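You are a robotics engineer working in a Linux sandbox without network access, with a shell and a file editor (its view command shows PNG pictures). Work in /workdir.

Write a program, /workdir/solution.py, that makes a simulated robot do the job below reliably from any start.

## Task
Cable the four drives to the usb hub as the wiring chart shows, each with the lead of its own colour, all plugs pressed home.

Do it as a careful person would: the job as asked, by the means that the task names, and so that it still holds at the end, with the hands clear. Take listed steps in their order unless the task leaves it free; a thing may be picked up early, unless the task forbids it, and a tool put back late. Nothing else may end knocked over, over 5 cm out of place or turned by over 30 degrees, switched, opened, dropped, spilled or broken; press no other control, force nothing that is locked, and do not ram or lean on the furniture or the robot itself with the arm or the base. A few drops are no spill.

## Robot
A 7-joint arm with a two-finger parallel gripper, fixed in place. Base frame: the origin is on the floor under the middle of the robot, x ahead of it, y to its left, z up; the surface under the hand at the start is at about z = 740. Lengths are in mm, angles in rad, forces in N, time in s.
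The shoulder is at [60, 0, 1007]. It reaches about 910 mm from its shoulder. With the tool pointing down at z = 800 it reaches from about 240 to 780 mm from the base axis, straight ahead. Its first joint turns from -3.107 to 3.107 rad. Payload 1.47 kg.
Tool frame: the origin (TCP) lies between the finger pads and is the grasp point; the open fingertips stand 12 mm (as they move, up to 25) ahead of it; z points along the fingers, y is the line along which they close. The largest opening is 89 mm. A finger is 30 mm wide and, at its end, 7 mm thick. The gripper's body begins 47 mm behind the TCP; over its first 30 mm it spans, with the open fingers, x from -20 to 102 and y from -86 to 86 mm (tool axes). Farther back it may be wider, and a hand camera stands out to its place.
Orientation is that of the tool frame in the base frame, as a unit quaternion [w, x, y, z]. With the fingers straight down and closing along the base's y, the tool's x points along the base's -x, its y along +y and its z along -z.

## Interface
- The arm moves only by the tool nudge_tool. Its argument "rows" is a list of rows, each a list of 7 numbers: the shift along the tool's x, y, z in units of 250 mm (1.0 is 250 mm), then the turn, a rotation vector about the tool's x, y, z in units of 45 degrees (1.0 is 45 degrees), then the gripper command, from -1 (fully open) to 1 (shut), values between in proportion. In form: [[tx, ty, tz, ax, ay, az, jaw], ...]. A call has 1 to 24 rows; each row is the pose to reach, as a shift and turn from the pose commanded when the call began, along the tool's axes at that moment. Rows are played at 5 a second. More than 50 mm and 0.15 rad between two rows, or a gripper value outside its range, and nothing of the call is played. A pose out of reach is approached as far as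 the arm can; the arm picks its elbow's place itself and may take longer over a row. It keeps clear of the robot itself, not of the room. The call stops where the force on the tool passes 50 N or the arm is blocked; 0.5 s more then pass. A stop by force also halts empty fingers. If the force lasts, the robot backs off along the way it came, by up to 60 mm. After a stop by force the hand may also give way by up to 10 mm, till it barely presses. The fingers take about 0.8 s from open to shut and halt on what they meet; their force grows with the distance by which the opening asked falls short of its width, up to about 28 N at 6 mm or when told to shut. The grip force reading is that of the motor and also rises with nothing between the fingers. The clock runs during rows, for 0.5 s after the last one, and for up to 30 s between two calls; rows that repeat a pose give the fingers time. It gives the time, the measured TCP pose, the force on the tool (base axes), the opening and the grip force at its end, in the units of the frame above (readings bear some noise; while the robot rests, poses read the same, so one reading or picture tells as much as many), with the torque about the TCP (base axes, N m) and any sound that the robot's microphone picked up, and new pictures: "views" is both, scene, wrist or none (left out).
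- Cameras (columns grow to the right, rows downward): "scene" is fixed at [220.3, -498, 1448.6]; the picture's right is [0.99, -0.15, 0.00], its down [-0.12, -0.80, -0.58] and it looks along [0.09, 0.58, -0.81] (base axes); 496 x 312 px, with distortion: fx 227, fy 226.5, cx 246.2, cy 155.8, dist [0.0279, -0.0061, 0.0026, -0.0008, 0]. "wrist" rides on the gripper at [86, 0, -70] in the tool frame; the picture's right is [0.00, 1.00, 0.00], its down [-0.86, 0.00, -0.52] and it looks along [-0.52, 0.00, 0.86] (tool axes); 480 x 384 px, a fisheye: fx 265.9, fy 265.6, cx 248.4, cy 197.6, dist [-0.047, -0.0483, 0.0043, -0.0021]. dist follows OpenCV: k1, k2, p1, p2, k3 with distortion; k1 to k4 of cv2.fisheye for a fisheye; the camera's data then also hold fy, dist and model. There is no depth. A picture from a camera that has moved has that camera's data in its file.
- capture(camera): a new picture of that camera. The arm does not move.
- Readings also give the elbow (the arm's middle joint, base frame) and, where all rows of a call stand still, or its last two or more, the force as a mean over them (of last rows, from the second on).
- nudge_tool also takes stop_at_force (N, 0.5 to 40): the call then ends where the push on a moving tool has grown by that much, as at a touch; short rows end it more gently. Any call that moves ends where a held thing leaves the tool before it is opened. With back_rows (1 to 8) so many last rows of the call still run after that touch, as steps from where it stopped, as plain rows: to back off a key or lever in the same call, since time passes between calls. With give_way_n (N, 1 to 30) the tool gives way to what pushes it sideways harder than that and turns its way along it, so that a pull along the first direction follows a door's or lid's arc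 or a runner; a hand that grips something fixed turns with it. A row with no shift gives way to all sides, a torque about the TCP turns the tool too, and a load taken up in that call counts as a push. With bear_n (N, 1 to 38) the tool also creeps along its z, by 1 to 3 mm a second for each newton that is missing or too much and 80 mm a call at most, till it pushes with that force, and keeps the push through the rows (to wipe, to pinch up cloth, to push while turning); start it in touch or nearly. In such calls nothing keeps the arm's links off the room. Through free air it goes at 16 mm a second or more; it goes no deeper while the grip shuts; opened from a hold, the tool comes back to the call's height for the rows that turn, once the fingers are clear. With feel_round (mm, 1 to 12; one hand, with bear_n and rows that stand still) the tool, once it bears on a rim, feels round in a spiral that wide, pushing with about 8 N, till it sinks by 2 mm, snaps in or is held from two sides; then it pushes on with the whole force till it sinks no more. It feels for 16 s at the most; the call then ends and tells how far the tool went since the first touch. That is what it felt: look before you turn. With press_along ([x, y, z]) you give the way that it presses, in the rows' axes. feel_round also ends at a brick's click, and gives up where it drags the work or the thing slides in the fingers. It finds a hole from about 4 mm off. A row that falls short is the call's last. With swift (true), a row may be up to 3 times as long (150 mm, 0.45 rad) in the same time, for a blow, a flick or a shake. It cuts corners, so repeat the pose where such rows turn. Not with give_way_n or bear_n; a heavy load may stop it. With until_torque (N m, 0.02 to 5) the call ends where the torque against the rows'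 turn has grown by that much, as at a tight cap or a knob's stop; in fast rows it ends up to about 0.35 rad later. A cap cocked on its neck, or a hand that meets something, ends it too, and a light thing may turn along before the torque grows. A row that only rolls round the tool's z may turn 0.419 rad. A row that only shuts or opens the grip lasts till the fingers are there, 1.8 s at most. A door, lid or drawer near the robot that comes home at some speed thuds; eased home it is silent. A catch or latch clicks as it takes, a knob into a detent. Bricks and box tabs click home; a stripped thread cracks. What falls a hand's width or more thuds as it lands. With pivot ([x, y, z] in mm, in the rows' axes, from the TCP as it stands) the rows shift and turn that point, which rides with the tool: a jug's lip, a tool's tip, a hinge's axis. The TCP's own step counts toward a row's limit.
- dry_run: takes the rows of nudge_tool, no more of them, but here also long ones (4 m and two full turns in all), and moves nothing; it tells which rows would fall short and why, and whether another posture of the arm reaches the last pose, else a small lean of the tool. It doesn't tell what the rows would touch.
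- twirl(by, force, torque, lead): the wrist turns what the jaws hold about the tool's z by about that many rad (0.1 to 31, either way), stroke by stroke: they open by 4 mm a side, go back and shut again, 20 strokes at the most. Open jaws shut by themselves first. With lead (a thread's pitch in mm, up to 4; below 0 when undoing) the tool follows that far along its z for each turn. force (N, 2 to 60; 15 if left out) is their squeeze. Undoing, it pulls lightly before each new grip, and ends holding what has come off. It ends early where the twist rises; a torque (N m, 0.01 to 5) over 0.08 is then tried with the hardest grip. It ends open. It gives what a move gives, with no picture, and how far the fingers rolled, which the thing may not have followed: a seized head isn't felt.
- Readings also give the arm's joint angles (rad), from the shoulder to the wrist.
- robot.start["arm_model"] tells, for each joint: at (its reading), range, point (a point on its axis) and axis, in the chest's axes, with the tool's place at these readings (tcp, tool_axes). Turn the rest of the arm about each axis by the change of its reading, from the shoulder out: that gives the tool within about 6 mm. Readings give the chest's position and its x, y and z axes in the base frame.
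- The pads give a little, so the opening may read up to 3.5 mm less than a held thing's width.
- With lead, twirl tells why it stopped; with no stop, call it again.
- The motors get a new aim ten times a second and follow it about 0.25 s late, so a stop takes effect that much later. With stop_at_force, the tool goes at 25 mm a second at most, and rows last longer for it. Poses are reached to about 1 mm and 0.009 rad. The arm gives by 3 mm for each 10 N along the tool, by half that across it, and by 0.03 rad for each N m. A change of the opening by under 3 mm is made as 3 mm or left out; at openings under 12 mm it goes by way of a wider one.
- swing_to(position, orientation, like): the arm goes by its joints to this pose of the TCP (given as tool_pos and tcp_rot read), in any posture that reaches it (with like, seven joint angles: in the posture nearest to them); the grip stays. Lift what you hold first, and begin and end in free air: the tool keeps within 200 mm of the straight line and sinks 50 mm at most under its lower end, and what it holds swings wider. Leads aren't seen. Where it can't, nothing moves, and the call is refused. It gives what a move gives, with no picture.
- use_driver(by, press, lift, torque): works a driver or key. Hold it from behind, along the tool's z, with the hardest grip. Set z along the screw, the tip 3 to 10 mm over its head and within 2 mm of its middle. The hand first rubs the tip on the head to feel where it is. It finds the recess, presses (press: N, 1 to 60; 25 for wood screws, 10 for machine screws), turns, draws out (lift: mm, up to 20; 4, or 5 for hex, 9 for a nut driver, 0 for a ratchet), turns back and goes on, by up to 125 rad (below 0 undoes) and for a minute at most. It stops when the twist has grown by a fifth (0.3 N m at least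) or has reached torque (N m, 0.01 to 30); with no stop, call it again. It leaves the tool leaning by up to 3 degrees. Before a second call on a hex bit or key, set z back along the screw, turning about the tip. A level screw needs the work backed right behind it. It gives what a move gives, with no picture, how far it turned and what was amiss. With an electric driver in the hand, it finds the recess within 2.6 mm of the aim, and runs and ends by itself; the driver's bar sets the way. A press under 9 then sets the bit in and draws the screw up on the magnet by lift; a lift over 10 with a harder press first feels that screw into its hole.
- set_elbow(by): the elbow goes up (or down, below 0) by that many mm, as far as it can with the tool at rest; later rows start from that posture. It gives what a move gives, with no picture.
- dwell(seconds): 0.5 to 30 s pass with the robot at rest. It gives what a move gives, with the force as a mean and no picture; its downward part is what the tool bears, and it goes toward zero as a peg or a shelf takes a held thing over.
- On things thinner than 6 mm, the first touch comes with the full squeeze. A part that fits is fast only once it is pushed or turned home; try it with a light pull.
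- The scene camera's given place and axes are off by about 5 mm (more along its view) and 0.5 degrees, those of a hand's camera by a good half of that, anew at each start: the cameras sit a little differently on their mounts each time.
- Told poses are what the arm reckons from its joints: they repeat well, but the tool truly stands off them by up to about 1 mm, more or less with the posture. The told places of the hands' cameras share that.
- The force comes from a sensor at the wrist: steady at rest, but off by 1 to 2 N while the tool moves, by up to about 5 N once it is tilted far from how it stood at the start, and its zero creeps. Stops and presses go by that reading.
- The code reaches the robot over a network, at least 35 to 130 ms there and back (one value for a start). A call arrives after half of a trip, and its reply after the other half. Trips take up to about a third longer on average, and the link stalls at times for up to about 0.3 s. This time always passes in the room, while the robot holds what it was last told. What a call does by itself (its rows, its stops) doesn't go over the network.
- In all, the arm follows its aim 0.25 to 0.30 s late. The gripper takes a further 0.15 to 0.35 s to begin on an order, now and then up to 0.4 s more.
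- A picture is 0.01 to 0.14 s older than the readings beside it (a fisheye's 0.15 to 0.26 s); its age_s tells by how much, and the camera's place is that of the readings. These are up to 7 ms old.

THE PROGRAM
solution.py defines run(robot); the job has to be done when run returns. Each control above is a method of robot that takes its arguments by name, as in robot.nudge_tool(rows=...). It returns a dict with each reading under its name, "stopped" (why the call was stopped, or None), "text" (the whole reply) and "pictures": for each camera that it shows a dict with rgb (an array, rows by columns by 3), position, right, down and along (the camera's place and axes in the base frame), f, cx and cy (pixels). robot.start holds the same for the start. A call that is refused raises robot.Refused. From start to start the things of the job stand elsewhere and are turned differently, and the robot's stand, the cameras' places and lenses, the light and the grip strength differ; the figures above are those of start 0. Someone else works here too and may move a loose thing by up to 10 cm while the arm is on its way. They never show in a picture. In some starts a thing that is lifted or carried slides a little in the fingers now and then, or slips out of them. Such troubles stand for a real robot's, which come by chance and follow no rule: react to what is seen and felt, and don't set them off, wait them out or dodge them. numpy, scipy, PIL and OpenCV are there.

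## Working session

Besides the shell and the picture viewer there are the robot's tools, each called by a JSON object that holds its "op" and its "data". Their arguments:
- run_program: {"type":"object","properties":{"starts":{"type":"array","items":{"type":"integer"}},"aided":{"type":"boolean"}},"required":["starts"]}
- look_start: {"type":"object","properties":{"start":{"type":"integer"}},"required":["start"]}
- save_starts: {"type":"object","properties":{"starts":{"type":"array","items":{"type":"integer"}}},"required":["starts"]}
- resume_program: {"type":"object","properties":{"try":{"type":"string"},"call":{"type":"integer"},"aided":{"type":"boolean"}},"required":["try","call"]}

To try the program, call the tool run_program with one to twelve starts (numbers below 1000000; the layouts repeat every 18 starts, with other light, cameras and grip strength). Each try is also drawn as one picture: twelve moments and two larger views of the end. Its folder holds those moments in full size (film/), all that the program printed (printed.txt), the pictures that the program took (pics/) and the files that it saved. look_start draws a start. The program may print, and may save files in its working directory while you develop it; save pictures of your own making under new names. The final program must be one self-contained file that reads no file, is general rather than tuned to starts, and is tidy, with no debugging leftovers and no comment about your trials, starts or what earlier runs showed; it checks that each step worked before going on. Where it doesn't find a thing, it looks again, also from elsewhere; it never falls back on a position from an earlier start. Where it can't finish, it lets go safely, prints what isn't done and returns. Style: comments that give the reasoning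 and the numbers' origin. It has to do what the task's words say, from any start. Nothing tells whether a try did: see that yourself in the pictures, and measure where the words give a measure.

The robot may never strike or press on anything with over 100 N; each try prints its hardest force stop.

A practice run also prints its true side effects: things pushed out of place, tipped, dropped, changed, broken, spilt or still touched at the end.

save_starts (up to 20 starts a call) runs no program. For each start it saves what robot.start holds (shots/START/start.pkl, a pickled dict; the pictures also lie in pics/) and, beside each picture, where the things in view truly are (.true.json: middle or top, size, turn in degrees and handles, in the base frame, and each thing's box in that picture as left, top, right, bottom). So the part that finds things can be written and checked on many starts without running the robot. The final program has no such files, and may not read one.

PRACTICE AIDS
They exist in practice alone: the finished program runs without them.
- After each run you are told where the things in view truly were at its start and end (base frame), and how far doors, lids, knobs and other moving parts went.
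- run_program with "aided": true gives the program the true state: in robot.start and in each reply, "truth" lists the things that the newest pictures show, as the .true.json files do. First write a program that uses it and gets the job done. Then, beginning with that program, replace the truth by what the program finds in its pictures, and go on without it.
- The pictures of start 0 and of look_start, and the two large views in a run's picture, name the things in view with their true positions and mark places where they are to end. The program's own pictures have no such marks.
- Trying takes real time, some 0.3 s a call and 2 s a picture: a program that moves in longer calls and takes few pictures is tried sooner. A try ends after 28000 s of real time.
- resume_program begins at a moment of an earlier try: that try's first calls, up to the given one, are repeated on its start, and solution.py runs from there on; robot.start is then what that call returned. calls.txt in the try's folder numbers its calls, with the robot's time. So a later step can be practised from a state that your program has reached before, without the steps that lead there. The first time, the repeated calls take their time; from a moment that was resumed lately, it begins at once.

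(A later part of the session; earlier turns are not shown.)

```bash
cd /workdir && cat src/b_view.py; cat dev/devtail.py; cat dev/sum.sh dev/show.sh; ls dev; ls tries 2>/dev/null | tail -30; ls
```

```text
# ---------------------------------------------------------------- pictures

class View:
    """One picture with its camera. `mount` corrects the told camera: a shift (mm) and a turn
    (mrad) in its own axes."""

    def __init__(self, picture, mount=np.zeros(6)):
        self.rgb = np.asarray(picture["rgb"])
        self.told = Pose(picture["position"], np.column_stack([picture[k] for k in ("right", "down", "along")]))
        self.focal = np.array([picture["f"], picture.get("fy", picture["f"])])
        self.centre = np.array([picture["cx"], picture["cy"]])
        self.dist = np.array(picture.get("dist", np.zeros(5)), float)
        self.fisheye = picture.get("model") == "fisheye"
        self.grey = self.rgb.astype(np.float32) @ np.float32([0.30, 0.59, 0.11])
        self.white = self.rgb.min(axis=2).astype(np.float32)
        self.paint, self.cable = colour_maps(self.rgb)
        self.depth = self.alike = None              # see Bench.shade
        self.remount(mount)

    def remount(self, mount):
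        self.pose = self.told @ Pose(mount[:3], turn(mount[3:] / 1000))

    def _radius(self, angle):
        return angle * np.polyval([*self.dist[3::-1], 1.0], angle * angle)

    def project(self, points):
        """Pixels of points; those outside the lens's field land far outside the picture."""
        x, y, z = np.moveaxis(self.pose.local(points), -1, 0)
        side = np.hypot(x, y) + 1e-9
        angle = np.arctan2(side, z)
        if self.fisheye:
            gain = self._radius(angle) / side
            u, v = x * gain, y * gain
        else:
            k1, k2, p1, p2, k3 = self.dist
            x, y = x / np.maximum(z, 1), y / np.maximum(z, 1)
            r2 = x * x + y * y
            gain = 1 + r2 * (k1 + r2 * (k2 + r2 * k3))
            u = x * gain + 2 * p1 * x * y + p2 * (r2 + 2 * x * x)
            v = y * gain + 2 * p2 * x * y + p1 * (r2 + 2 * y * y)
        pixels = np.stack([u, v], axis=-1) * self.focal + self.centre
        return np.where((angle < 1.05)[..., None], pixels, -1000.0)    # the fisheye's rim

    def rays(self, pixels):
        """Directions of the hand camera's pixels."""
        flat = (np.asarray(pixels, float) - self.centre) / self.focal
        angles = np.linspace(0, 1.25, 500)
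        angle = np.interp(np.linalg.norm(flat, axis=-1), self._radius(angles), angles)[..., None]
        return np.concatenate([unit(flat) * np.sin(angle), np.cos(angle)], axis=-1) @ self.pose.R.T

    def lookup(self, points):
        """Row and column of each point, and whether the camera has a free sight of it."""
        pixels = np.rint(self.project(points)).astype(int)
        inside = np.clip(pixels, 0, np.array(self.grey.shape[::-1]) - 1)
        row, column = inside[..., 1], inside[..., 0]
        nearer = np.linalg.norm(points - self.pose.p, axis=-1) < self.depth[row, column]
        return row, column, nearer & (pixels == inside).all(axis=-1)

    def pixel_size(self, point):
        return np.linalg.norm(point - self.pose.p) / self.focal[0]

    def flatten(self, image, plane, half_x, half_y, step):
        """`image` as it lies on the x-y plane of `plane`: columns along x, rows along y."""
        x, y = np.meshgrid(ticks(half_x, step), ticks(half_y, step))
        pixels = self.project(plane.at(np.stack([x, y, 0 * x], axis=-1))).astype(np.float32)
        return cv2.remap(image, pixels[..., 0], pixels[..., 1], cv2.INTER_LINEAR)


def ticks(half, step):
    n = int(round(half / step))
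    return np.arange(-n, n + 1) * step


def colour_maps(rgb):
    """Two maps for each of COLOURS: how surely a pixel has that paint (0 to 1), and whether it may
    be cable. Both go by ratios of channels, which do not change in shade."""
    darkest = rgb[::3, ::3].min(axis=2)
    haze = np.percentile(darkest[darkest > 3], 2)   # stray light, which the black fingers show
    image = np.maximum(rgb.astype(np.float32) - 0.6 * haze, 0) + 4     # 4 keeps the grain of black things colourless
    lit = image[::3, ::3][image[::3, ::3].min(axis=2) > 70]
    if len(lit):                                    # most of the room is grey: take out the cast
        image /= np.median(lit / lit.mean(axis=1, keepdims=True), axis=0) ** 0.7
    image = cv2.GaussianBlur(image, (0, 0), 0.5)
    glare = np.clip(image.max(axis=2) - 135, 0, 0.6 * image.min(axis=2))       # white light off a glossy face
    r, g, b = np.moveaxis(np.log(image - glare[..., None]), -1, 0)
    # Each bound lies midway between the plugs and the likest other thing (mat, card, floor).
    margins = (np.minimum(r - g - 0.55, r - b - 0.45),
               np.minimum(np.minimum(r, g) - b - 0.60, 2 * (0.45 - np.abs(r - g - 0.1))),
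               np.minimum(1.5 * (g - (r + b) / 2 - 0.3), 2 * np.minimum(g - r - 0.15, g - b - 0.05)),
               np.minimum(b - r - 0.75, 2 * (b - g - 0.15)))
    paint = np.clip(0.5 + np.stack(margins, axis=-1) / 0.5, 0, 1).astype(np.float32)
    # A cable is so thin that blur pales it: it counts where it is more tinted than its surroundings.
    tint = (r - (g + b) / 2) + 0.866j * (g - b)
    around = [cv2.medianBlur(np.uint8(np.clip(128 + 100 * part, 0, 255)), 21) / 100 - 1.28
              for part in (tint.real, tint.imag)]
    extra = tint - around[0] - 1j * around[1]
    cable = []
    for hue in np.radians([0, 50, 140, 215]):
        own, added = tint * np.exp(-1j * hue), extra * np.exp(-1j * hue)
        cable.append((own.real > 0.15) & (added.real > 0.22) & (np.abs(np.angle(added)) < 0.43))
    return paint, (np.stack(cable, axis=-1) & (rgb.max(axis=2) > 35)[..., None]) | (paint > 0.5)


def peak(score, step):
    """The best value of a map and its place from the map's middle, between the samples."""
    row, column = np.unravel_index(np.argmax(score), score.shape)
    place = []
    for line, i in ((score[row], column), (score[:, column], row)):
        between = 0.0
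        if 0 < i < len(line) - 1:
            between = 0.5 * (line[i - 1] - line[i + 1]) / (line[i - 1] - 2 * line[i] + line[i + 1] - 1e-9)
        place.append((i + between - (len(line) - 1) / 2) * step)
    return float(score[row, column]), np.array([*place, 0.0])


def best_turn(guess, degrees, score_map, step):
    """Search a pattern on the level plane `guess`, turned by each of `degrees`: (score, pose)."""
    found = []
    for angle in degrees:
        plane = Pose(guess.p, turn(UP * np.radians(angle)) @ guess.R)
        score, place = peak(score_map(plane), step)
        found.append((score, Pose(plane.at(place), plane.R)))
    return max(found, key=lambda f: f[0])


def find_bank(view, guess, reach, degrees):
    """Four bars side by side, one of each colour. The pose is that of their row of ports."""
    step = 3.0

    def score_map(plane):
        bars = cv2.blur(view.flatten(view.paint, plane, reach + 80, reach + 60, step),
                        (int(DRIVE_SIZE[0] / step), int(DRIVE_SIZE[1] / step)))
        slots = np.max([np.roll(bars, -int(x / step), axis=1) for x in PORT_X], axis=0)
        return slots.prod(axis=2) ** 0.25

    score, middle = best_turn(guess.shifted(guess.y * BANK_MIDDLE), degrees, score_map, step)
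    return score, middle.shifted(-middle.y * BANK_MIDDLE)


def digit_picture(digit, height, step, half_x, half_y):
    """A white digit on black, laid out as View.flatten gives it."""
    fine = 4
    size = (len(ticks(half_x, step)), len(ticks(half_y, step)))
    sheet = np.zeros((300, 300), np.uint8)
    cv2.putText(sheet, str(digit), (60, 240), cv2.FONT_HERSHEY_SIMPLEX, 8, 255, 32)
    x, y, w, h = cv2.boundingRect(sheet)
    scale = fine * height / step / h
    warp = [[scale, 0, fine * size[0] / 2 - scale * (x + w / 2)], [0, -scale, fine * size[1] / 2 + scale * (y + h / 2)]]
    large = cv2.warpAffine(sheet, np.array(warp), (fine * size[0], fine * size[1]))
    return cv2.GaussianBlur(cv2.resize(large, size, interpolation=cv2.INTER_AREA).astype(np.float32), (0, 0), 1.0)


def find_hub(view, guess, reach, degrees):
    """The numbers 1 to 4 in a row. The pose is that of the row of ports, x from 1 to 4."""
    digits = [digit_picture(d, DIGIT_HEIGHT, 1.0, 12, 11) for d in (1, 2, 3, 4)]

    def score_map(plane):
        flat = cv2.GaussianBlur(view.flatten(view.white, plane, reach + PORT_X[-1] + 12, reach + 11, 1.0), (0, 0), 0.7)
        parts = [flat[:, first:first + 2 * reach + 25] for first in (PORT_X - PORT_X[0]).astype(int)]
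        return np.mean([cv2.matchTemplate(part, digit, cv2.TM_CCOEFF_NORMED) for part, digit in zip(parts, digits)], axis=0)

    score, middle = best_turn(guess.shifted(guess.y * DIGIT_Y), degrees, score_map, 1.0)
    return score, middle.shifted(-middle.y * DIGIT_Y)


def port_map(view, plane, reach):
    """How well a port explains the picture round each place within `reach` (0 to 1). A port is a
    13 x 5.5 mm slot in a thin rim; either may glint or be dark, so both brightnesses are free."""
    half_x, half_y = 6.0, 10.0
    x, y = np.meshgrid(ticks(half_x, FINE), ticks(half_y, FINE))
    blur = 1.3 * view.pixel_size(plane.p)

    def patch(a, b):
        return (erf((a - x) / blur) + erf((a + x) / blur)) * (erf((b - y) / blur) + erf((b + y) / blur))

    shapes = np.stack([1 + 0 * x, x, y, patch(2.75, 6.5), patch(3.5, 7.25)], axis=-1)
    basis = np.linalg.qr(shapes.reshape(-1, 5))[0].T.reshape(5, *x.shape).astype(np.float32)
    flat = view.flatten(view.grey, plane, half_x + reach, half_y + reach, FINE)
    flat -= flat.mean()
    parts = [cv2.matchTemplate(flat, b, cv2.TM_CCORR) ** 2 for b in basis]
    whole = cv2.matchTemplate(flat * flat, np.ones_like(basis[0]), cv2.TM_CCORR) - sum(parts[:3])
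    return (parts[3] + parts[4]) / (np.maximum(whole, 0) + 2.0 * x.size)     # the sum is for the grain


def port_pose(row, index):
    return row.shifted(row.x * PORT_X[index])


# Something flat by which a row is found: its place in the row's axes, and a function like port_map.
Mark = collections.namedtuple("Mark", "place score_map")
PORTS = [Mark(np.array([x, 0, 0]), port_map) for x in PORT_X]


def print_mark(views, row, x, y, half_x, half_y):
    """A piece of print as the views show it. It can still be seen when plugs fill the ports."""
    patch = np.median([view.flatten(view.white, Pose(row.at([x, y, 0]), row.R), half_x, half_y, FINE) for view in views], axis=0)

    def score_map(view, plane, reach):
        flat = view.flatten(view.white, plane, half_x + reach, half_y + reach, FINE)
        return np.maximum(cv2.matchTemplate(flat, patch, cv2.TM_CCOEFF_NORMED), 0) ** 2

    return Mark(np.array([x, y, 0]), score_map)


def find_marks(view, guess, marks, reach, degrees):
    """The pose of a row from its marks."""
    return best_turn(guess, degrees, lambda plane: np.mean(
        [mark.score_map(view, Pose(plane.at(mark.place), plane.R), reach) for mark in marks], axis=0), FINE)


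def sight_marks(view, row, marks, reach):
    """(place in the row, place seen) for those marks that the view shows clearly within `reach`."""
    _, row = find_marks(view, row, marks, reach, [0])
    seen = []
    for mark in marks:
        score, off = peak(mark.score_map(view, Pose(row.at(mark.place), row.R), 2.5), FINE)
        if score > 0.55 and np.abs(off).max() < 2.3:        # other things score under 0.4
            seen.append((mark.place, row.at(mark.place + off)))
    return seen




# ---- dev only
import pickle, time, traceback
np.set_printoptions(precision=1, suppress=True, linewidth=200, legacy='1.25') if np.__version__[0]=='2' else np.set_printoptions(precision=1, suppress=True, linewidth=200)
LOG = []; STATES = []; TRUTH = []
def DBG(*a): print(f'[{SPY.n}]', *a, file=OUT, flush=True)
def DBG2(*a): pass
def DBG_SHOT(): SPY.capture(camera='wrist')
def DBG_PLUG(plug, c, back=1):
    T = [t for n, r in LOG[-back:] for t in r.get('truth') or [] if t['name'] == COLOURS[c] + ' usb plug']; m = plug.at([-22, 0, 0])
    s = f"dip{np.degrees(np.arcsin(-plug.x[2])):.0f} roll{np.degrees(np.arcsin(plug.y[2])):.0f}"
    if not T: return s
    t = min(T, key=lambda t: np.linalg.norm(t['centre'] - m))
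    return f"err{(m - t['centre']) @ plug.R} tdip{90 - t['tilt']} " + s
def DBG_HELD(near, c):
    T = [t for t in SPY.capture(camera='wrist').get('truth') or [] if t['name'] == COLOURS[c] + ' usb plug']
    if not T: return ''
    t = min(T, key=lambda t: np.linalg.norm(t['centre'] - near.p)); return f"true{near.local(t['centre']) + [22,0,0]} tilt{t['tilt']} yaw{(t['yaw']-np.degrees(heading_of(near.y))+90)%180-90:.0f}"
def DBG_SURVEY(job, views):
    b = job.bench; STATES.append((SPY.n, len(LOG), job.mount, {k: (r.p, r.R) for k, r in b.rows.items()}, (b.chart.pose.p, b.chart.pose.R), set(b.seated), b.port_of))
    DBG('SURVEY t', SPY.last['clock'], 'hub', b.rows['hub'].at([0, HUB_MIDDLE, 0]), round(np.degrees(heading_of(b.rows['hub'].x)), 1), 'bank', b.rows['bank'].at([0, BANK_MIDDLE, 0]), sorted(COLOURS[c][0] + n[0] for c, n in b.seated))
    for c in range(4):
        if b.plugs[c]: DBG('   ', COLOURS[c][0], ' | '.join(f"{b.site.local(p.at(PLUG_MIDDLE)).round()} h{np.degrees(heading_of(p.x @ b.site.R)):.0f} {DBG_PLUG(p, c, 6)}" for p in b.plugs[c]))
class Spy:
    def __init__(s, robot): s.r = robot; s.start = robot.start; s.Refused = robot.Refused; s.last = robot.start; s.n = 0
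    def __getattr__(s, name):
        def call(**kw):
            r = getattr(s.r, name)(**kw); s.n += 1
            if 'tool_pos' in r: s.last = r
            if name == 'capture':
                LOG.append((str(s.n), dict(r, **{k: s.last[k] for k in ('tool_pos', 'tcp_rot', 'finger_gap', 'joint angles')})))
            else:
                TRACE.write(f"{s.n} {name[:5]} t={r.get('clock')} p={r.get('tool_pos')} F={r.get('force')} T={r.get('ft_torque')} gap={r.get('finger_gap')} q={np.round(r.get('joint angles',0),1).tolist()} {r.get('heard') or ''} {(r['stopped'] or '')[:70]}\n"); TRACE.flush()
            return r
        return call
_run = run
def run(robot):
    global SPY, TRACE, OUT
    pickle.dump(dict(robot.start), open('start.pkl', 'wb')); TRACE = open('trace.txt', 'w'); OUT = open('dbg.txt', 'w'); SPY = Spy(robot); t = time.time()
    try: _run(SPY)
    except Exception: DBG(traceback.format_exc()); print('CRASH')
    finally:
        [pickle.dump(LOG[k:k + 55], open(f'log_{k // 55:02d}.pkl', 'wb')) for k in range(0, len(LOG), 55)]; pickle.dump(STATES, open('states.pkl', 'wb')); TRACE.close(); print('real', round(time.time() - t), 'cpu', round(time.process_time()))
def DBG_CARRY(job, step):
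    if step.away is None or 'truth' not in SPY.start: return
    r = SPY.capture(camera='scene'); LOG.pop(); s = job.bench.site
    DBG('  carry', s.local(job.arm.pose.p).round(), [(s.local(t['centre']).round().tolist(), t['tilt']) for t in r.get('truth') or [] if t['name'] == COLOURS[step.colour] + ' usb plug' and np.linalg.norm(t['centre'] - job.arm.pose.p) > 80])
#!/bin/bash
# one line per step
G="DO|TROUBLE|Error|searched|REFUSED|SURVEY|withdrawn|peck|FETCH" W=200 /workdir/dev/show.sh "$@" | python3 -c "
import sys,re
n=0;old=set()
for l in sys.stdin:
    l=l.strip()
    if 'peck' in l: n+=1; continue
    if n: print(f' p{n}',end=''); n=0
    if l.startswith('=='): print('\n'+l,end=''); old=set()
    elif 'SURVEY' in l:
        s=set(re.findall(r\"'(\w\w)'\",l)); print(''.join(' +'+x for x in s-old)+''.join(' LOST-'+x for x in old-s),end=''); old=s
    elif ' DO ' in l: w=l.split(); print('\n'+w[0],w[2][0]+w[3][0],w[4],w[5] if w[5]!='direct' else '',w[-1],end='')
    else: print(' |',re.sub(r'TROUBLE |the | as on a plug|stopped in row.*|where it had been','',l)[:90],end='')
print()"
#!/bin/bash
# show.sh RUN [from] [to] : condensed log
for f in /workdir/runs/$1*/dbg.txt; do echo "== $(basename $(dirname $f))"; awk -v a=${2:-0} -v b=${3:-99999} '{n=substr($1,2)+0} (n>=a && n<=b) || $1 !~ /^\[/' $f | grep -vE "^\[[0-9]+\]     [rgyb] | route |chart " | grep -E "${G:-.}" | sed -E 's/ +/ /g; s/\[ /[/g' | cut -c1-${W:-150}; done
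base0.py
build.sh
crop.py
devtail.py
e1.py
e2.py
e3.py
e4.py
e5.py
e6.py
e7.py
e8.py
e9.py
ed.py
ev.py
fake.py
forces.py
ih.py
ih_data.py
lib.py
mos.py
pics.py
pk.py
porterr.py
push.py
resume.py
rt.py
rt2.py
s1.py
seatz.py
show.sh
sum.sh
sv.py
t1.py
t10.py
t11.py
t12.py
t13.py
t14.py
t2.py
t3.py
t4.py
t5.py
t6.py
t7.py
t8.py
t9.py
t_dip.py
t_hub.py
t_roll.py
x.py
x1.py
x2.py
__pycache__
dev
lay.py
pics
runs
shots
solution.py
src
src_v1
start0
v
```

```bash
cd /workdir && dev/sum.sh 027 | cut -c1-260; cat dev/x1.py dev/resume.py dev/fake.py dev/ed.py
```

```text
== 027_start1
[65] bh N58/4a0  -1 p1 +bh
[146] bb N45/4a0  1 p1 +bb
[206] yb N52/4a0  1 | [206] a pose is out of reach
[221] yb N58/4a0  1 | [221] a pose is out of reach
[237] yb N45/4a0  1 | [237] a pose is out of reach
[254] yb N52/4a0  1 | [254] a pose is out of reach
[269] gS B0/4b0  0
[312] gh N52/4a0  -1 | [337] a move ended early (
[363] gh N45/4a0  -1 | [389] a move ended early (
[416] rh N52/4a0  -1 | [432] fingers are 0 mm apart, not 6 mm
[455] yh N58/4a0  1 | [455] a pose is out of reach
[471] rS B0/4b0  0
[514] rh N45/4a0  -1 p1 +rh
[594] rb N58/4a0  1 p1 +rb
[654] yh N45/4a0  -1 p1 | [735] searched hub [0.2 0.3 0. ] 11 +yh
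[744] yb N45/4a0  1 p1 +yb
[806] gS B0/4a0  0
[850] gh N45/4a0  1 p1 | [912] fingers are 3 mm apart, not 6 mm
[937] gh N68/8a0  -1 | [955] lead could not be lifted LOST-yb
[981] yF - fetch 0 | [981] FETCH yellow 3.0 [-3.2 53. 173.4] [-212.9 0.9 102. ] | [989] a move ended early ( | [1012] searched bank [0.5 0.6 0. ] 9
[1025] yb N45/4a0  1 | [1035] yellow plug was not  seen
[1071] yS B0/7a3  0 | [1084] hand met something
== 027_start10
[62] bh N58/4a0  -1 | [86] a move ended early (
[109] yb N58/4a0  1 p1 +yb
[190] yh N30/18a0  -1 p1 | [220] fingers are 3 mm apart, not 6 mm
[253] yh N22/15a3  -1 p1 +yh
[319] bh N52/4a0  -1 | [345] lead could not be lifted
[370] rS B0/4a0  0
[415] rh N45/4a0  -1 | [437] lead could not be lifted
[459] rh N52/4a0  -1 p6 | [600] red plug did not go home
[622] gS B15/4a0  0
[667] gb N58/4a0  -1 | [705] no free way was found for arm no free way was found for arm | [707] look (array([265.2, -4.8, 300. ]), 90, 30) no free way was found for arm | [707] look (array([33. , -34.8, 380. ]), 90, 30) no free way was found for arm | [707] l
== 027_start11
[64] bh N58/4a0  -1 p1 +bh | [148] inspect a pose is out of reach
[148] bS B-20/7a3  0 | [165] fingers are 17 mm apart, not 9 mm | [191] inspect a pose is out of reach
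[191] bb N52/4a0  1 p1 +bb
[245] yb N52/4a0  1 p1 +yb
[319] yh N38/20a3  -1 p1 +yh
[375] gh N45/4a0  1 p1 +gh
[462] gb N38/20a0  -1 p1 +gb
[521] rS B15/4a0  0 | [564] searched hub [0.2 -0.5 0. ] 11
[564] rh N58/4a0  1 p1 | [661] searched hub [0.3 0.6 0. ] 8 +rh
[675] rb N45/4a0  -1 p1 +rb
== 027_start14
[70] yb N45/4a0  1 p1 | [135] fingers are 3 mm apart, not 6 mm
[162] bh N45/4a0  -1 | [188] a move ended early (
[214] yb N48/8a0  1 p1 +yb
[296] yh N45/21a0  -1 p1 +yh
[355] bh N58/4a0  -1 p2 +bh
[451] bb N15/12a0  1 p1 +bb
[511] rS B0/4a0  0
[557] rh N52/4a0  -1 p1 +rh
[642] rb N0/4a0  -1 p1 +rb
[707] gS B0/4a0  0
[753] gh N45/4a0  1 p1 | [825] searched hub [-0.1 0.6 0. ] 8 | [825] searched bank [1.2 0.1 0. ] 10 +gh | [825] inspect a pose is out of reach
[831] gb N58/4a0  -1 p6 | [941] green plug did not go home
[977] gF - fetch 0 | [977] FETCH green 6.1 [-69.1 -19.6 123. ] [218.3 -3.1 102. ] | [980] a move ended early ( | [1003] searched hub [-3.2 -3.4 0. ] 13
[1019] gS B-40/7b3  0 | [1069] searched hub [0.9 0.1 0. ] 11 | [1069] searched bank [1.2 -0.1 0. ] 10 | [1069] inspect a pose is out of reach
[1073] gS B0/4a0  0 | [1106] a move ended early ( | [1131] searched hub [0.1 -0.4 0. ] 10 | [1135] inspect a pose is out of reach
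[1135] gF - fetch 0 | [1135] green lead cannot be taken | [1139] withdrawn: held down [-0.8 1.7 -4.9] [-78.9 59.5 143. ] | [1161] searched hub [-0.1 0.1 0. ] 10
[1161] gF - fetch 0 | [1161] green lead cannot be taken | [1181] searched hub [-0.8 0.1 0. ] 10
[1190] gF - fetch 0 | [1190] green lead cannot be taken
[1211] gF - fetch 0 | [1211] green lead cannot be taken | [1238] inspect a pose is out of reach
[1238] gF - fetch 0 | [1238] FETCH green 9.2 [-24. -35.1 140.1] [164.5 -4.2 102. ] | [1275] searched hub [0.2 -0.1 0. ] 11
[1282] gb N58/4a3  1 | [1285] a move ended early ( | [1289] withdrawn: held down [-1.1 -1.2 -2.2] [-27.1 12.9 121. ] | [1292] withdrawn: held down [-0.2 0.5 -0.5] [-0.3 -4.3 129.3] | [1295] withdrawn: held down [-0.6 -1. -3.2] [-46.4 25.4 143. ] | [1298] withd
[1331] gb N58/4a3  1 | [1338] a move ended early ( | [1361] searched hub [78.1 13.4 0. ] 14 | [1361] searched bank [30.4 -19.7 0. ] 20
== 027_start16
[63] bh N58/4a0  -1 p1 +bh | [142] inspect a pose is out of reach
[142] bb N45/4a0  1 p2 | [198] fingers are 3 mm apart, not 6 mm | [224] inspect a pose is out of reach
[224] bb N38/20a0  1 p1 +bb
[285] gh N58/4a0  -1 p1 +gh | [393] inspect a pose is out of reach
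[397] gb N52/4a0  -1 p1 +gb
[455] yb N58/4a0  1 p1 +yb
[533] yh N30/18a0  -1 p1 +yh
[585] rS B0/4a0  0
[629] rh N58/4a0  1 p6 | [793] red plug did not go home
[815] rh N52/4a0  1 p1 +rh
[901] rb B15/4a0  -1 p1 +rb
== 027_start6
[62] bh N58/4a0  -1 p1 +bh
[136] bb N45/4a0  1 p1 +bb
[190] yb N52/4a0  1 p1 +yb
[271] yh N38/20a0  -1 p1 +yh
[321] rS B0/4b0  0
[364] rh N58/4a0  -1 | [385] lead could not be lifted
[408] rh N52/4a0  -1 p1 +rh
[486] rb N45/4a0  -1 p6 | [594] red plug did not go home
[626] rb N58/4a3  -1 p6 | [767] red plug did not go home
[799] rS B0/7b3  0
[846] rb N58/8a3  -1 p6 | [980] fingers are 3 mm apart, not 6 mm
[1011] rb N58/4a3  -1 p1 +rb
[1071] gS B0/4a0  0
[1111] gh N45/4a0  1 p2 +gh
[1213] gS B0/4b0  0
[1269] gb N58/8a0  -1 p1 +gb
exec(open('/workdir/dev/resume.py').read())
def run(robot):
    r,n,c,name,h=which(robot,[('022_start9',276,1,'hub','N22/15a0'),('022_start6',302,1,'hub','N38/20a0'),('022_start5',426,0,'hub','N58/4a0'),('022_start11',390,2,'bank','N68/8a0')])
    job=restore(robot,r,n,1.0); port=job.bench.port(c,name); hold=[x for x in HOLDS if x.name==h][0]
    tool=job.arm.pose.shifted(-UP*35); twists=job.planner.twists(tool.shifted(-UP*3),port); DBG(DBG_HELD(standing(port),c))
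    for along,across in PECKS[:5]:
        DBG('peck',along,across)
        ok=job.peck(hold, port, tool.turned(-port.y * along / 80, port.p).shifted(port.R @ [along, across, 0]), twists)
        DBG(DBG_HELD(standing(port),c))
        if ok: break

def restore(robot, run, call, jaw):
    import pickle
    st = pickle.load(open(f"/workdir/shots/{int(run.split('start')[1]) % 18}/start.pkl", 'rb'))
    try: st = pickle.load(open(f'/workdir/runs/{run}/start.pkl', 'rb'))
    except Exception: pass
    robot.start = dict(robot.start); robot.start.setdefault('arm_model', st['arm_model'])
    job = Job(robot); job.arm.jaw = jaw
    SS = pickle.load(open(f'/workdir/runs/{run}/states.pkl', 'rb')); import glob; L = [e for f in sorted(glob.glob(f'/workdir/runs/{run}/log*.pkl')) for e in pickle.load(open(f,'rb'))]
    prints = None
    for S in (SS[0], [s for s in SS if s[0] <= call][-1]):
        job.mount = S[2]; job.set_rows({k: Pose(*v) for k, v in S[3].items()}); b = job.bench
        b.chart = Box((-240, -85, -10), (180, 245, 0), Pose(*S[4])); b.seated = S[5]; b.port_of = {'hub': [2, 0, 3, 1], 'bank': [0, 1, 2, 3]}
        views = []
        for n, r in L[S[1] - 6:S[1]]:
            w, *xyz = r['tcp_rot']; v = View(r['pictures']['wrist'], job.mount); b.shade(v, Pose(r['tool_pos'], Rotation.from_quat([*xyz, w]).as_matrix()), r['finger_gap']); views.append(v)
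        if prints is None: b.note_prints(views); prints = b.prints
    b.prints = prints; b.update(views, False)
    return job
def which(robot, cases):
    import re
    for case in cases:
        for l in open(f'/workdir/runs/{case[0]}/trace.txt'):
            if int(l.split()[0]) > case[1]: break
            p = eval(re.search(r'p=(\[.*?\])', l)[1])
        if np.linalg.norm(np.subtract(p, robot.start['tool_pos'])) < 6: return case
# smoke test: replays a survey, then runs advance() against a kinematic dummy
exec(open('/workdir/dev/lib.py').read())
for spec in sys.argv[1:]:
    run_,call=spec.split(':'); call=int(call); L=load(run_); b,mount,k=state(run_,call); VERB=False
    V=[mkview(b,mount,r) for n,r in L[k-6:k]]; b.note_prints(V); b.update(V,False); VERB=True
    class R: start=pickle.load(open(f'runs/{run_}/start.pkl','rb'))
    j=Job(R); j.bench=b; j.planner=Planner(j.kinematics,b); t=time.time(); s=j.choose()
    print('=>',spec,COLOURS[s.colour],s.name,s.hold,round(s.cost,1),None if s.away is None else s.away@b.site.R,round(time.time()-t,1))
    try:
        if s.plug:
            for h in [s.grasp]+j.planner.halts(s)+[s.goal]: print('   ',b.site.local(h.pose.p).round(),h.posture,round(h.cost,1))
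        else: j.planner.fetching(s.colour)
    except Trouble as e: print(e)
def sub(f,*pairs):
    f='/workdir/src/'+f; s=open(f).read()
    for a,b in zip(pairs[::2],pairs[1::2]):
        assert a in s,(f,a); s=s.replace(a,b)
    open(f,'w').write(s)
def between(f,a,b,new):
    f='/workdir/src/'+f; s=open(f).read(); i=s.index(a); j=s.index(b,i) if b else len(s); open(f,'w').write(s[:i]+new+s[j:])
```

```bash
cd /workdir && ls runs | tail -30; ls runs/027_start1; cat dev/lib.py dev/pics.py dev/sv.py
```

```text
020_start0
021_start0
021_start17
021_start2
021_start3
021_start7
021_start8
022_start0
022_start1
022_start10
022_start11
022_start16
022_start4
022_start5
022_start6
022_start7
022_start9
023_start9
024_start6
025_start11
026_start0
026_start5
027_start1
027_start10
027_start11
027_start14
027_start16
027_start6
028_start0
028_start16
calls.txt
dbg.txt
film.png
printed.txt
solution.py
start.pkl
states.pkl
trace.txt
import glob,pickle,time,sys
for f in sorted(glob.glob('/workdir/src/*.py')): exec(compile(open(f).read(),f,'exec'))
np.set_printoptions(precision=1,suppress=True,linewidth=200,legacy='1.25')
def load(run): return [e for f in sorted(glob.glob(f'/workdir/runs/{run}/log*.pkl')) for e in pickle.load(open(f,'rb'))]
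def draw_box(im,v,b,col,sc=1):
    c=b.corners()
    for i in range(8):
        for k in (1,2,4):
            if not i&k:
                p=v.project(np.linspace(c[i],c[i|k],12)); p=p[p[:,0]>-500]
                if len(p)>1: cv2.polylines(im,[(((p+.5)*sc-.5)*16).astype(np.int32)],False,col,1,cv2.LINE_AA,4)
def big(v,sc): return cv2.resize(np.ascontiguousarray(v.rgb[:,:,::-1]),None,fx=sc,fy=sc,interpolation=cv2.INTER_CUBIC)
def mosaic(ims,cols):
    h=max(i.shape[0] for i in ims); w=max(i.shape[1] for i in ims)
    out=np.zeros((h*((len(ims)+cols-1)//cols),w*cols,3),np.uint8)
    for k,i in enumerate(ims): out[k//cols*h:k//cols*h+i.shape[0],k%cols*w:k%cols*w+i.shape[1]]=i
    cv2.imwrite('/workdir/v/m.png',out)
def things(L):
    T={}
    for n,r in L:
        for t in r.get('truth',[]): T[t['name']]=t
    return T
def tpose(t): return Pose.flat([*t['centre'][:2],740],np.radians(t['yaw']))
VERB=False
def DBG(*a):
    if VERB: print(*a)
def toolpose(r): w,*xyz=r['tcp_rot']; return Pose(r['tool_pos'],Rotation.from_quat([*xyz,w]).as_matrix())
def perr(plug,truth,c):
    T=[t for t in truth if t['name']==COLOURS[c]+' usb plug']; m=plug.at([-22,0,0])
    t=min(T,key=lambda t:np.linalg.norm(t['centre']-m))
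    return f"{COLOURS[c][0]} d{m-t['centre']} yaw{(np.degrees(heading_of(plug.y))-t['yaw']+90)%180-90:.0f} dip{np.degrees(np.arcsin(-plug.x[2])):.0f}/{90-t['tilt']} roll{np.degrees(np.arcsin(plug.y[2])):.0f}"
def DBG2(*a): DBG(*a)
def state(run,call):
    S=[s for s in pickle.load(open(f'/workdir/runs/{run}/states.pkl','rb')) if s[0]<=call][-1]
    b=Bench({k:Pose(*v) for k,v in S[3].items()}); b.chart=Box((-240,-85,-10),(180,245,0),Pose(*S[4])); b.seated=set(S[5]); b.port_of={'hub':[2,0,3,1],'bank':[0,1,2,3]}
    return b,S[2][:6],S[1]
def mkview(b,mount,r):
    v=View(r['pictures']['wrist'],mount); b.shade(v,toolpose(r),r['finger_gap']); return v
# pics.py scale cols crop RUN:n,n RUN:n ...
exec(open('/workdir/dev/lib.py').read())
sc,cols=float(sys.argv[1]),int(sys.argv[2]); crop=[int(v) for v in sys.argv[3].split(',')] if sys.argv[3]!='-' else None; ims=[]
for spec in sys.argv[4:]:
    run,ns=spec.split(':'); L=load(run)
    for n in ns.split(','):
        a,b=(n.split('-')*2)[:2]
        for k,r in L:
            if int(a)<=int(k)<=int(b):
                im=np.ascontiguousarray(list(r['pictures'].values())[0]['rgb'][:,:,::-1])
                if crop: im=im[crop[1]:crop[3],crop[0]:crop[2]]
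                im=cv2.resize(im,None,fx=sc,fy=sc,interpolation=cv2.INTER_CUBIC); cv2.putText(im,run[9:]+':'+k,(5,20),0,0.6,(0,0,255),2); ims.append(im)
mosaic(ims,cols)
# sv.py cols scale RUN:call:side ... : the survey picture nearest to the given side (l, r, L, R = far, c)
exec(open('/workdir/dev/lib.py').read())
ims=[]; cache={}
for spec in sys.argv[3:]:
    run,call,sides=spec.split(':'); run=run if 'start' in run else run.replace('_','_start')
    L=cache.setdefault(run,None) or load(run); cache[run]=L; b,mount,k=state(run,int(call))
    for s in sides:
        w=b.site.at({'l':(-220,0,300),'r':(220,0,300),'L':(-160,190,300),'R':(160,190,300),'c':(0,-20,380),'C':(0,150,380)}[s])
        n,r=min(L[k-6:k],key=lambda e:np.linalg.norm(e[1]['pictures']['wrist']['position']-w))
        im=cv2.resize(np.ascontiguousarray(r['pictures']['wrist']['rgb'][:300,20:470,::-1]),None,fx=float(sys.argv[2]),fy=float(sys.argv[2]),interpolation=cv2.INTER_CUBIC)
        cv2.putText(im,run[9:]+':'+call,(5,20),0,0.6,(0,0,255),2); ims.append(im)
mosaic(ims,int(sys.argv[1]))
```

```bash
cd /workdir && grep -hE "TROUBLE|PULL" runs/027*/dbg.txt | grep -vE "inspect|look " | sed -E 's/ +/ /g' | cut -c1-220 | head -70
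```

```text
[206] TROUBLE a pose is out of reach 
[221] TROUBLE a pose is out of reach 
[237] TROUBLE a pose is out of reach 
[254] TROUBLE a pose is out of reach 
[336] PULL [0.2 0.5 0.2] stopped in row 1: the held thing left the tool; the commanded pose is now the measured one [-208.2 13.7 164.9]
[337] TROUBLE a move ended early (stopped in row 1: the held thing left the tool; the commanded pose is now the measured one) 
[388] PULL [ 0.3 0.4 -0.1] stopped in row 1: the held thing left the tool; the commanded pose is now the measured one [-201.2 -9.1 57.1]
[389] TROUBLE a move ended early (stopped in row 1: the held thing left the tool; the commanded pose is now the measured one) 
[432] TROUBLE the fingers are 0 mm apart, not 6 mm as on a plug 
[455] TROUBLE a pose is out of reach 
[912] TROUBLE the fingers are 3 mm apart, not 6 mm as on a plug 
[955] TROUBLE the lead could not be lifted 
[988] PULL [ 3.6 2.2 -2.1] stopped in row 2: the force on the tool changed by as much as was asked; the commanded pose now lies on the row's line, as far along as the tool got [-13.5 44. 186.6]
[989] TROUBLE a move ended early (stopped in row 2: the force on the tool changed by as much as was asked; the commanded pose now lies on the row's line, as far along as the tool got) 
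[1035] TROUBLE the yellow plug was not where it had been seen 
[1084] TROUBLE the hand met something 
[85] PULL [ 0.2 -0.7 -0.9] stopped in row 4: the held thing left the tool; the commanded pose is now the measured one [173.3 216.5 100.2]
[86] TROUBLE a move ended early (stopped in row 4: the held thing left the tool; the commanded pose is now the measured one) 
[220] TROUBLE the fingers are 3 mm apart, not 6 mm as on a plug 
[345] TROUBLE the lead could not be lifted 
[437] TROUBLE the lead could not be lifted 
[600] TROUBLE the red plug did not go home 
[705] TROUBLE no free way was found for the arm no free way was found for the arm
[165] TROUBLE the fingers are 17 mm apart, not 9 mm as on a plug 
[135] TROUBLE the fingers are 3 mm apart, not 6 mm as on a plug 
[187] PULL [-0.9 -0.5 -0.2] stopped in row 1: the held thing left the tool; the commanded pose is now the measured one [185.2 209. 60.6]
[188] TROUBLE a move ended early (stopped in row 1: the held thing left the tool; the commanded pose is now the measured one) 
[941] TROUBLE the green plug did not go home 
[979] PULL [ 0.2 -0.1 -2.1] stopped in row 5: the force on the tool changed by as much as was asked; the commanded pose now lies on the row's line, as far along as the tool got [-26.6 -9.6 172.1]
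[980] TROUBLE a move ended early (stopped in row 5: the force on the tool changed by as much as was asked; the commanded pose now lies on the row's line, as far along as the tool got) 
[1100] PULL [-0.6 3.4 -1.7] stopped in row 4: the force on the tool changed by as much as was asked; the commanded pose now lies on the row's line, as far along as the tool got [ 54.4 -45.5 140.6]
[1106] TROUBLE a move ended early (stopped in row 4: the force on the tool changed by as much as was asked; the commanded pose now lies on the row's line, as far along as the tool got) 
[1135] TROUBLE the green lead cannot be taken 
[1161] TROUBLE the green lead cannot be taken 
[1190] TROUBLE the green lead cannot be taken 
[1211] TROUBLE the green lead cannot be taken 
[1284] PULL [-0.8 -0.6 -0.8] stopped in row 2: the force on the tool changed by as much as was asked; the commanded pose now lies on the row's line, as far along as the tool got [-27.9 7. 116.2]
[1285] TROUBLE a move ended early (stopped in row 2: the force on the tool changed by as much as was asked; the commanded pose now lies on the row's line, as far along as the tool got) 
[1303] PULL [-0.1 -0.1 0. ] stopped in row 2: the force on the tool changed by as much as was asked; the commanded pose now lies on the row's line, as far along as the tool got [-42.1 -3.1 126. ]
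[1305] PULL [-0.3 0.2 0. ] stopped in row 2: the force on the tool changed by as much as was asked; the commanded pose now lies on the row's line, as far along as the tool got [-44.5 2.2 131. ]
[1337] PULL [-0.5 4.1 -0.1] stopped in row 6: the force on the tool changed by as much as was asked; the commanded pose now lies on the row's line, as far along as the tool got [147.5 34.4 170.7]
[1338] TROUBLE a move ended early (stopped in row 6: the force on the tool changed by as much as was asked; the commanded pose now lies on the row's line, as far along as the tool got) 
[198] TROUBLE the fingers are 3 mm apart, not 6 mm as on a plug 
[793] TROUBLE the red plug did not go home 
[385] TROUBLE the lead could not be lifted 
[594] TROUBLE the red plug did not go home 
[767] TROUBLE the red plug did not go home 
[980] TROUBLE the fingers are 3 mm apart, not 6 mm as on a plug 
```

```bash
cd /workdir && dev/show.sh 027_start1/ 312 392 | head -50; awk '$1>=325 && $1<=342' runs/027_start1/trace.txt | cut -c1-250
```

```text
== 
325 nudge t=487.3 p=[129.0, 651.7, 768.3] F=[0.5, 0.8, 0.1] T=[-0.05, 0.01, 0.13] gap=27.9 q=[0.9, 1.2, 0.5, 1.1, 0.4, 1.2, -2.0]  
326 nudge t=488.1 p=[129.2, 651.3, 768.6] F=[0.5, 1.0, 0.6] T=[-0.08, -0.04, 0.15] gap=27.9 q=[0.9, 1.2, 0.5, 1.1, 0.4, 1.2, -2.0]  
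327 nudge t=488.9 p=[128.8, 651.2, 768.2] F=[0.2, 0.8, 0.3] T=[-0.06, -0.03, 0.14] gap=27.9 q=[0.9, 1.2, 0.5, 1.1, 0.4, 1.2, -2.0]  
329 nudge t=489.8 p=[128.5, 650.3, 768.4] F=[0.3, 0.8, 0.3] T=[-0.05, -0.03, 0.13] gap=27.9 q=[0.9, 1.2, 0.5, 1.1, 0.4, 1.2, -2.0]  
330 nudge t=490.6 p=[127.5, 650.9, 768.4] F=[0.1, 0.8, 0.0] T=[-0.04, -0.03, 0.12] gap=27.9 q=[0.9, 1.2, 0.5, 1.1, 0.4, 1.2, -2.0]  
331 nudge t=491.4 p=[127.6, 650.9, 768.3] F=[0.3, 0.7, 0.2] T=[-0.04, -0.03, 0.12] gap=27.9 q=[0.9, 1.2, 0.5, 1.1, 0.4, 1.2, -2.0]  
332 nudge t=493.0 p=[127.6, 650.9, 768.3] F=[0.1, 0.8, 0.1] T=[-0.04, -0.02, 0.14] gap=5.9 q=[0.9, 1.2, 0.5, 1.1, 0.4, 1.2, -2.0]  
334 nudge t=495.2 p=[136.0, 649.8, 796.8] F=[0.3, 0.8, 0.1] T=[-0.06, -0.02, 0.14] gap=5.9 q=[0.9, 1.1, 0.5, 1.1, 0.4, 1.3, -2.0]  
335 nudge t=500.0 p=[131.1, 640.3, 902.4] F=[0.3, 0.5, 0.2] T=[-0.05, 0.01, 0.04] gap=3.7 q=[1.1, 0.8, 0.3, 1.1, 0.2, 1.4, -1.3] thud 
336 nudge t=500.7 p=[130.0, 640.3, 905.6] F=[0.2, 0.5, 0.2] T=[-0.07, 0.0, 0.04] gap=0.0 q=[1.2, 0.8, 0.3, 1.1, 0.2, 1.4, -1.2]  stopped in row 1: the held thing left the tool; the commanded pose is 
337 nudge t=501.6 p=[131.5, 640.6, 902.5] F=[0.0, 0.6, 0.2] T=[-0.07, -0.04, 0.05] gap=0.0 q=[1.1, 0.8, 0.3, 1.1, 0.2, 1.4, -1.3]  
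339 nudge t=503.3 p=[131.6, 640.4, 902.5] F=[0.3, 0.8, 0.5] T=[-0.1, -0.02, 0.06] gap=22.0 q=[1.1, 0.8, 0.3, 1.1, 0.2, 1.4, -1.3]  
340 nudge t=506.7 p=[161.9, 642.3, 965.0] F=[0.3, 0.6, 0.2] T=[-0.06, 0.01, 0.05] gap=22.0 q=[1.1, 0.9, 0.3, 0.8, 0.2, 1.6, -1.2]  
341 nudge t=507.4 p=[162.1, 642.4, 965.4] F=[0.2, 0.5, 0.3] T=[-0.05, 0.0, 0.05] gap=22.0 q=[1.1, 0.9, 0.3, 0.8, 0.2, 1.6, -1.2]  
342 nudge t=508.4 p=[162.0, 642.3, 975.1] F=[0.2, 0.5, 0.1] T=[-0.06, 0.0, 0.04] gap=22.0 q=[1.1, 0.9, 0.3, 0.8, 0.2, 1.6, -1.2]  basename: extra operand ‘/workdir/runs/027_start1/film.png’
Try 'basename --help' for more information.
awk: fatal: cannot open file `/workdir/runs/027_start1/*/dbg.txt' for reading: No such file or directory
```

```bash
cd /workdir && W=110 dev/show.sh 027_start6 486 600 | cut -c1-110 | head -90
```

```text
== 027_start6
[486] inspected 2 (0.79, 'err[-0.2 0.3 1. ] tdip0 dip0 roll1')
[486] DO red bank N45/4a0 direct -7.5 way -1
[492] close 0.93 err[1.5 0.6 1. ] tdip0 dip0 roll1
[494] close 0.94 err[1.1 0.5 1. ] tdip0 dip0 roll1
[496] close 0.94 err[0.6 0.1 1. ] tdip0 dip0 roll1
[498] touched [-0.1 0.1 -1. ]
[500] close 0.93 err[0.4 0.6 0.7] tdip0 dip0 roll1
[505] gripped 6.1 true[-0.5 -0.6 0.3] tilt89 yaw-2
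[513] peck 0 0 4
[517] touch [-0.1 -0.4 -1.1] free [0.1 0.6 0. ]
[519] 12 sink 0.2 [0.1 -1.1 11.9] 6.1 False
[519] twist 0.12
[520] 12 sink 0.2 [0.4 -0.9 11.6] 6.1 False
[520] twist -0.24
[521] 12 sink 0.3 [-0.6 -1. 12. ] 6.1 False
[521] twist 0.36
[523] 12 sink 0.7 [0.9 -0.4 12.6] 6.1 False
[523] twist 0.12
[524] 12 sink 0.8 [0.4 -0.4 12.5] 6.1 False
[527] true[-7.4 0.7 0.5] tilt3 yaw18
[527] peck 2.2 0 2
[530] touch [-0.5 0.2 -1.6] free [0. 0.7 0.1]
[532] 12 sink 0.2 [-0.4 -2.6 11.6] 6.1 False
[532] twist 0.12
[533] 12 sink 0.3 [-0.5 -1.7 11.1] 6.1 False
[533] twist -0.24
[534] 12 sink 0.4 [-2.1 -1.1 11.4] 6.1 False
[537] true[-7.4 -1.5 1.1] tilt5 yaw-11
[537] peck -2.2 0 2
[542] touch [0. 0.3 -1.6] free [-0.2 0.6 -0.1]
[544] 12 sink 0.8 [-0.5 -3. 12.2] 6.1 False
[544] twist 0.12
[546] 12 sink 2.7 [-2.6 -1.9 11.5] 6.1 False
[548] 22 sink 3.0 [-2.5 -6.1 22.9] 6.1 False
[551] true[-6.4 0. -1.6] tilt4 yaw1
[551] peck 0 -2 2
[554] touch [-0.4 -0.1 -2. ] free [-0.1 0.6 -0.1]
[556] 12 sink 0.1 [-1. -1.5 11.4] 6.1 False
[556] twist 0.12
[557] 12 sink 0.0 [-0.8 -2.4 11.3] 6.1 False
[557] twist -0.24
[558] 12 sink 0.3 [-1. 0.2 10.6] 6.1 False
[561] true[-8.4 -2.2 1.8] tilt7 yaw-13
[561] peck 0 2 2
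[566] touch [-0.4 0.3 -2.4] free [-0.1 0.5 -0.2]
[568] 12 sink 0.3 [-0.9 -0.9 11.8] 6.1 False
[568] twist 0.12
[569] 12 sink 0.3 [-1. -1.8 11.4] 6.1 False
[569] twist -0.24
[570] 12 sink 0.3 [-1.5 0.3 11.4] 6.1 False
[573] true[-8.4 2.1 1.9] tilt9 yaw-16
[573] peck 0 0 6
[576] touch [0.3 0.2 -2.6] free [-0.2 0.6 0.2]
[578] 12 sink 0.3 [-0.6 -0.3 11.1] 6.1 False
[578] twist 0.12
[579] 12 sink 0.6 [-2.1 0.1 11.2] 6.1 False
[579] twist -0.24
[580] 12 sink 0.3 [-1.4 -0.4 11.3] 6.1 False
[580] twist 0.36
[582] 12 sink 1.1 [-5.3 -1.1 12.6] 6.1 False
[585] true[-8.4 -0.7 0.5] tilt15 yaw-2
[594] TROUBLE the red plug did not go home 
```

```bash
cd /workdir && W=110 dev/show.sh 027_start14 831 945 | cut -c1-110 | head -80
```

```text
== 027_start14
[831] inspected 1 (0.75, 'err[0.4 -2.6 1.3] tdip18 dip17 roll-6')
[831] DO green bank N58/4a0 direct -4.9 way -1
[837] close 0.92 err[-0.5 0.1 1.4] tdip18 dip17 roll-6
[839] close 0.93 err[-0.5 0.4 1.4] tdip18 dip17 roll-6
[841] close 0.94 err[-0.3 0.4 1.5] tdip18 dip17 roll-6
[844] close 0.92 err[-0.1 0.1 1.5] tdip18 dip17 roll-6
[847] gripped 6.0 true[-0.2 -0.3 -0.6] tilt71 yaw-2
[856] peck 0 0 4
[861] touch [-0.2 1.2 -0.3] free [-0.1 0.2 0.1]
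[863] 12 sink 0.2 [-0.3 -2.8 13.5] 6.0 False
[863] twist 0.12
[864] 12 sink 0.4 [-0.8 -2.3 13.1] 6.0 False
[864] twist -0.24
[865] 12 sink 0.8 [-2.1 -2.4 13.5] 6.0 False
[865] twist 0.36
[866] 12 sink 0.8 [-0.6 -1.5 11. ] 5.5 False
[866] twist -0.48
[867] 12 sink 1.2 [-2. -0.9 11.1] 5.5 False
[870] true[-6.8 1.4 -0.7] tilt2 yaw-34
[870] peck 2.2 0 2
[875] touch [0.3 0.1 -1.3] free [0.1 0.7 -0.1]
[877] 12 sink 0.3 [-0. -2.6 12.1] 5.5 False
[877] twist 0.12
[878] 12 sink 0.1 [-0.8 -1.3 11.6] 5.5 False
[878] twist -0.24
[879] 12 sink 0.1 [-0. -1.3 11.4] 5.5 False
[882] true[-7.8 1.3 1.3] tilt4 yaw-29
[882] peck -2.2 0 2
[886] touch [-0.4 0.6 -1.8] free [0.3 0.5 -0.2]
[888] 12 sink 0.3 [0. -3.2 12.2] 5.5 False
[888] twist 0.12
[890] 12 sink 0.7 [-0.4 -2.4 12.9] 5.5 False
[890] twist -0.24
[891] 12 sink 0.6 [-0.3 -1.5 13. ] 6.0 False
[894] true[-7.8 0.5 -1.8] tilt1 yaw-17
[894] peck 0 -2 2
[897] touch [0.1 0.2 -1.6] free [0.1 0.6 -0.2]
[899] 12 sink 0.2 [0.1 -2.3 12.4] 6.0 False
[899] twist 0.12
[900] 12 sink 0.0 [0.3 -2.9 12.5] 6.0 False
[900] twist -0.24
[901] 12 sink 0.3 [-0.9 -1.7 12.1] 6.0 False
[904] true[-7.8 -2.6 -0. ] tilt3 yaw-20
[904] peck 0 2 2
[908] touch [0.1 0.3 -1.7] free [0. 0.6 -0.1]
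[910] 12 sink 0.3 [-0.2 -2.5 12.2] 5.5 False
[910] twist 0.12
[911] 12 sink 0.3 [-1.2 -3.2 12.3] 6.0 False
[911] twist -0.24
[912] 12 sink 0.5 [-2.8 -2.7 12.3] 5.5 False
[915] true[-7.8 3.3 0.5] tilt6 yaw-25
[915] peck 0 0 6
[920] touch [-0.4 0.9 -2.2] free [0. 0.7 -0.1]
[922] 12 sink 0.3 [-0.3 -1.9 11.5] 5.5 False
[922] twist 0.12
[923] 12 sink 0.4 [-1.7 -1.4 11.7] 6.0 False
[923] twist -0.24
[924] 12 sink 0.5 [-0.7 -0.6 11.4] 5.5 False
[924] twist 0.36
[925] 12 sink 0.6 [-2.4 -1. 10.8] 5.5 False
[925] twist -0.48
[926] 12 sink 0.5 [0.6 0.2 11. ] 5.5 False
[926] twist 0.6
[927] 12 sink 0.9 [-3.5 -1.5 11.2] 6.0 False
[927] twist -0.72
[928] 12 sink 0.8 [0.3 0.6 11.8] 5.5 False
[931] true[-9.8 1.1 3.3] tilt12 yaw-41
[941] TROUBLE the green plug did not go home 
```

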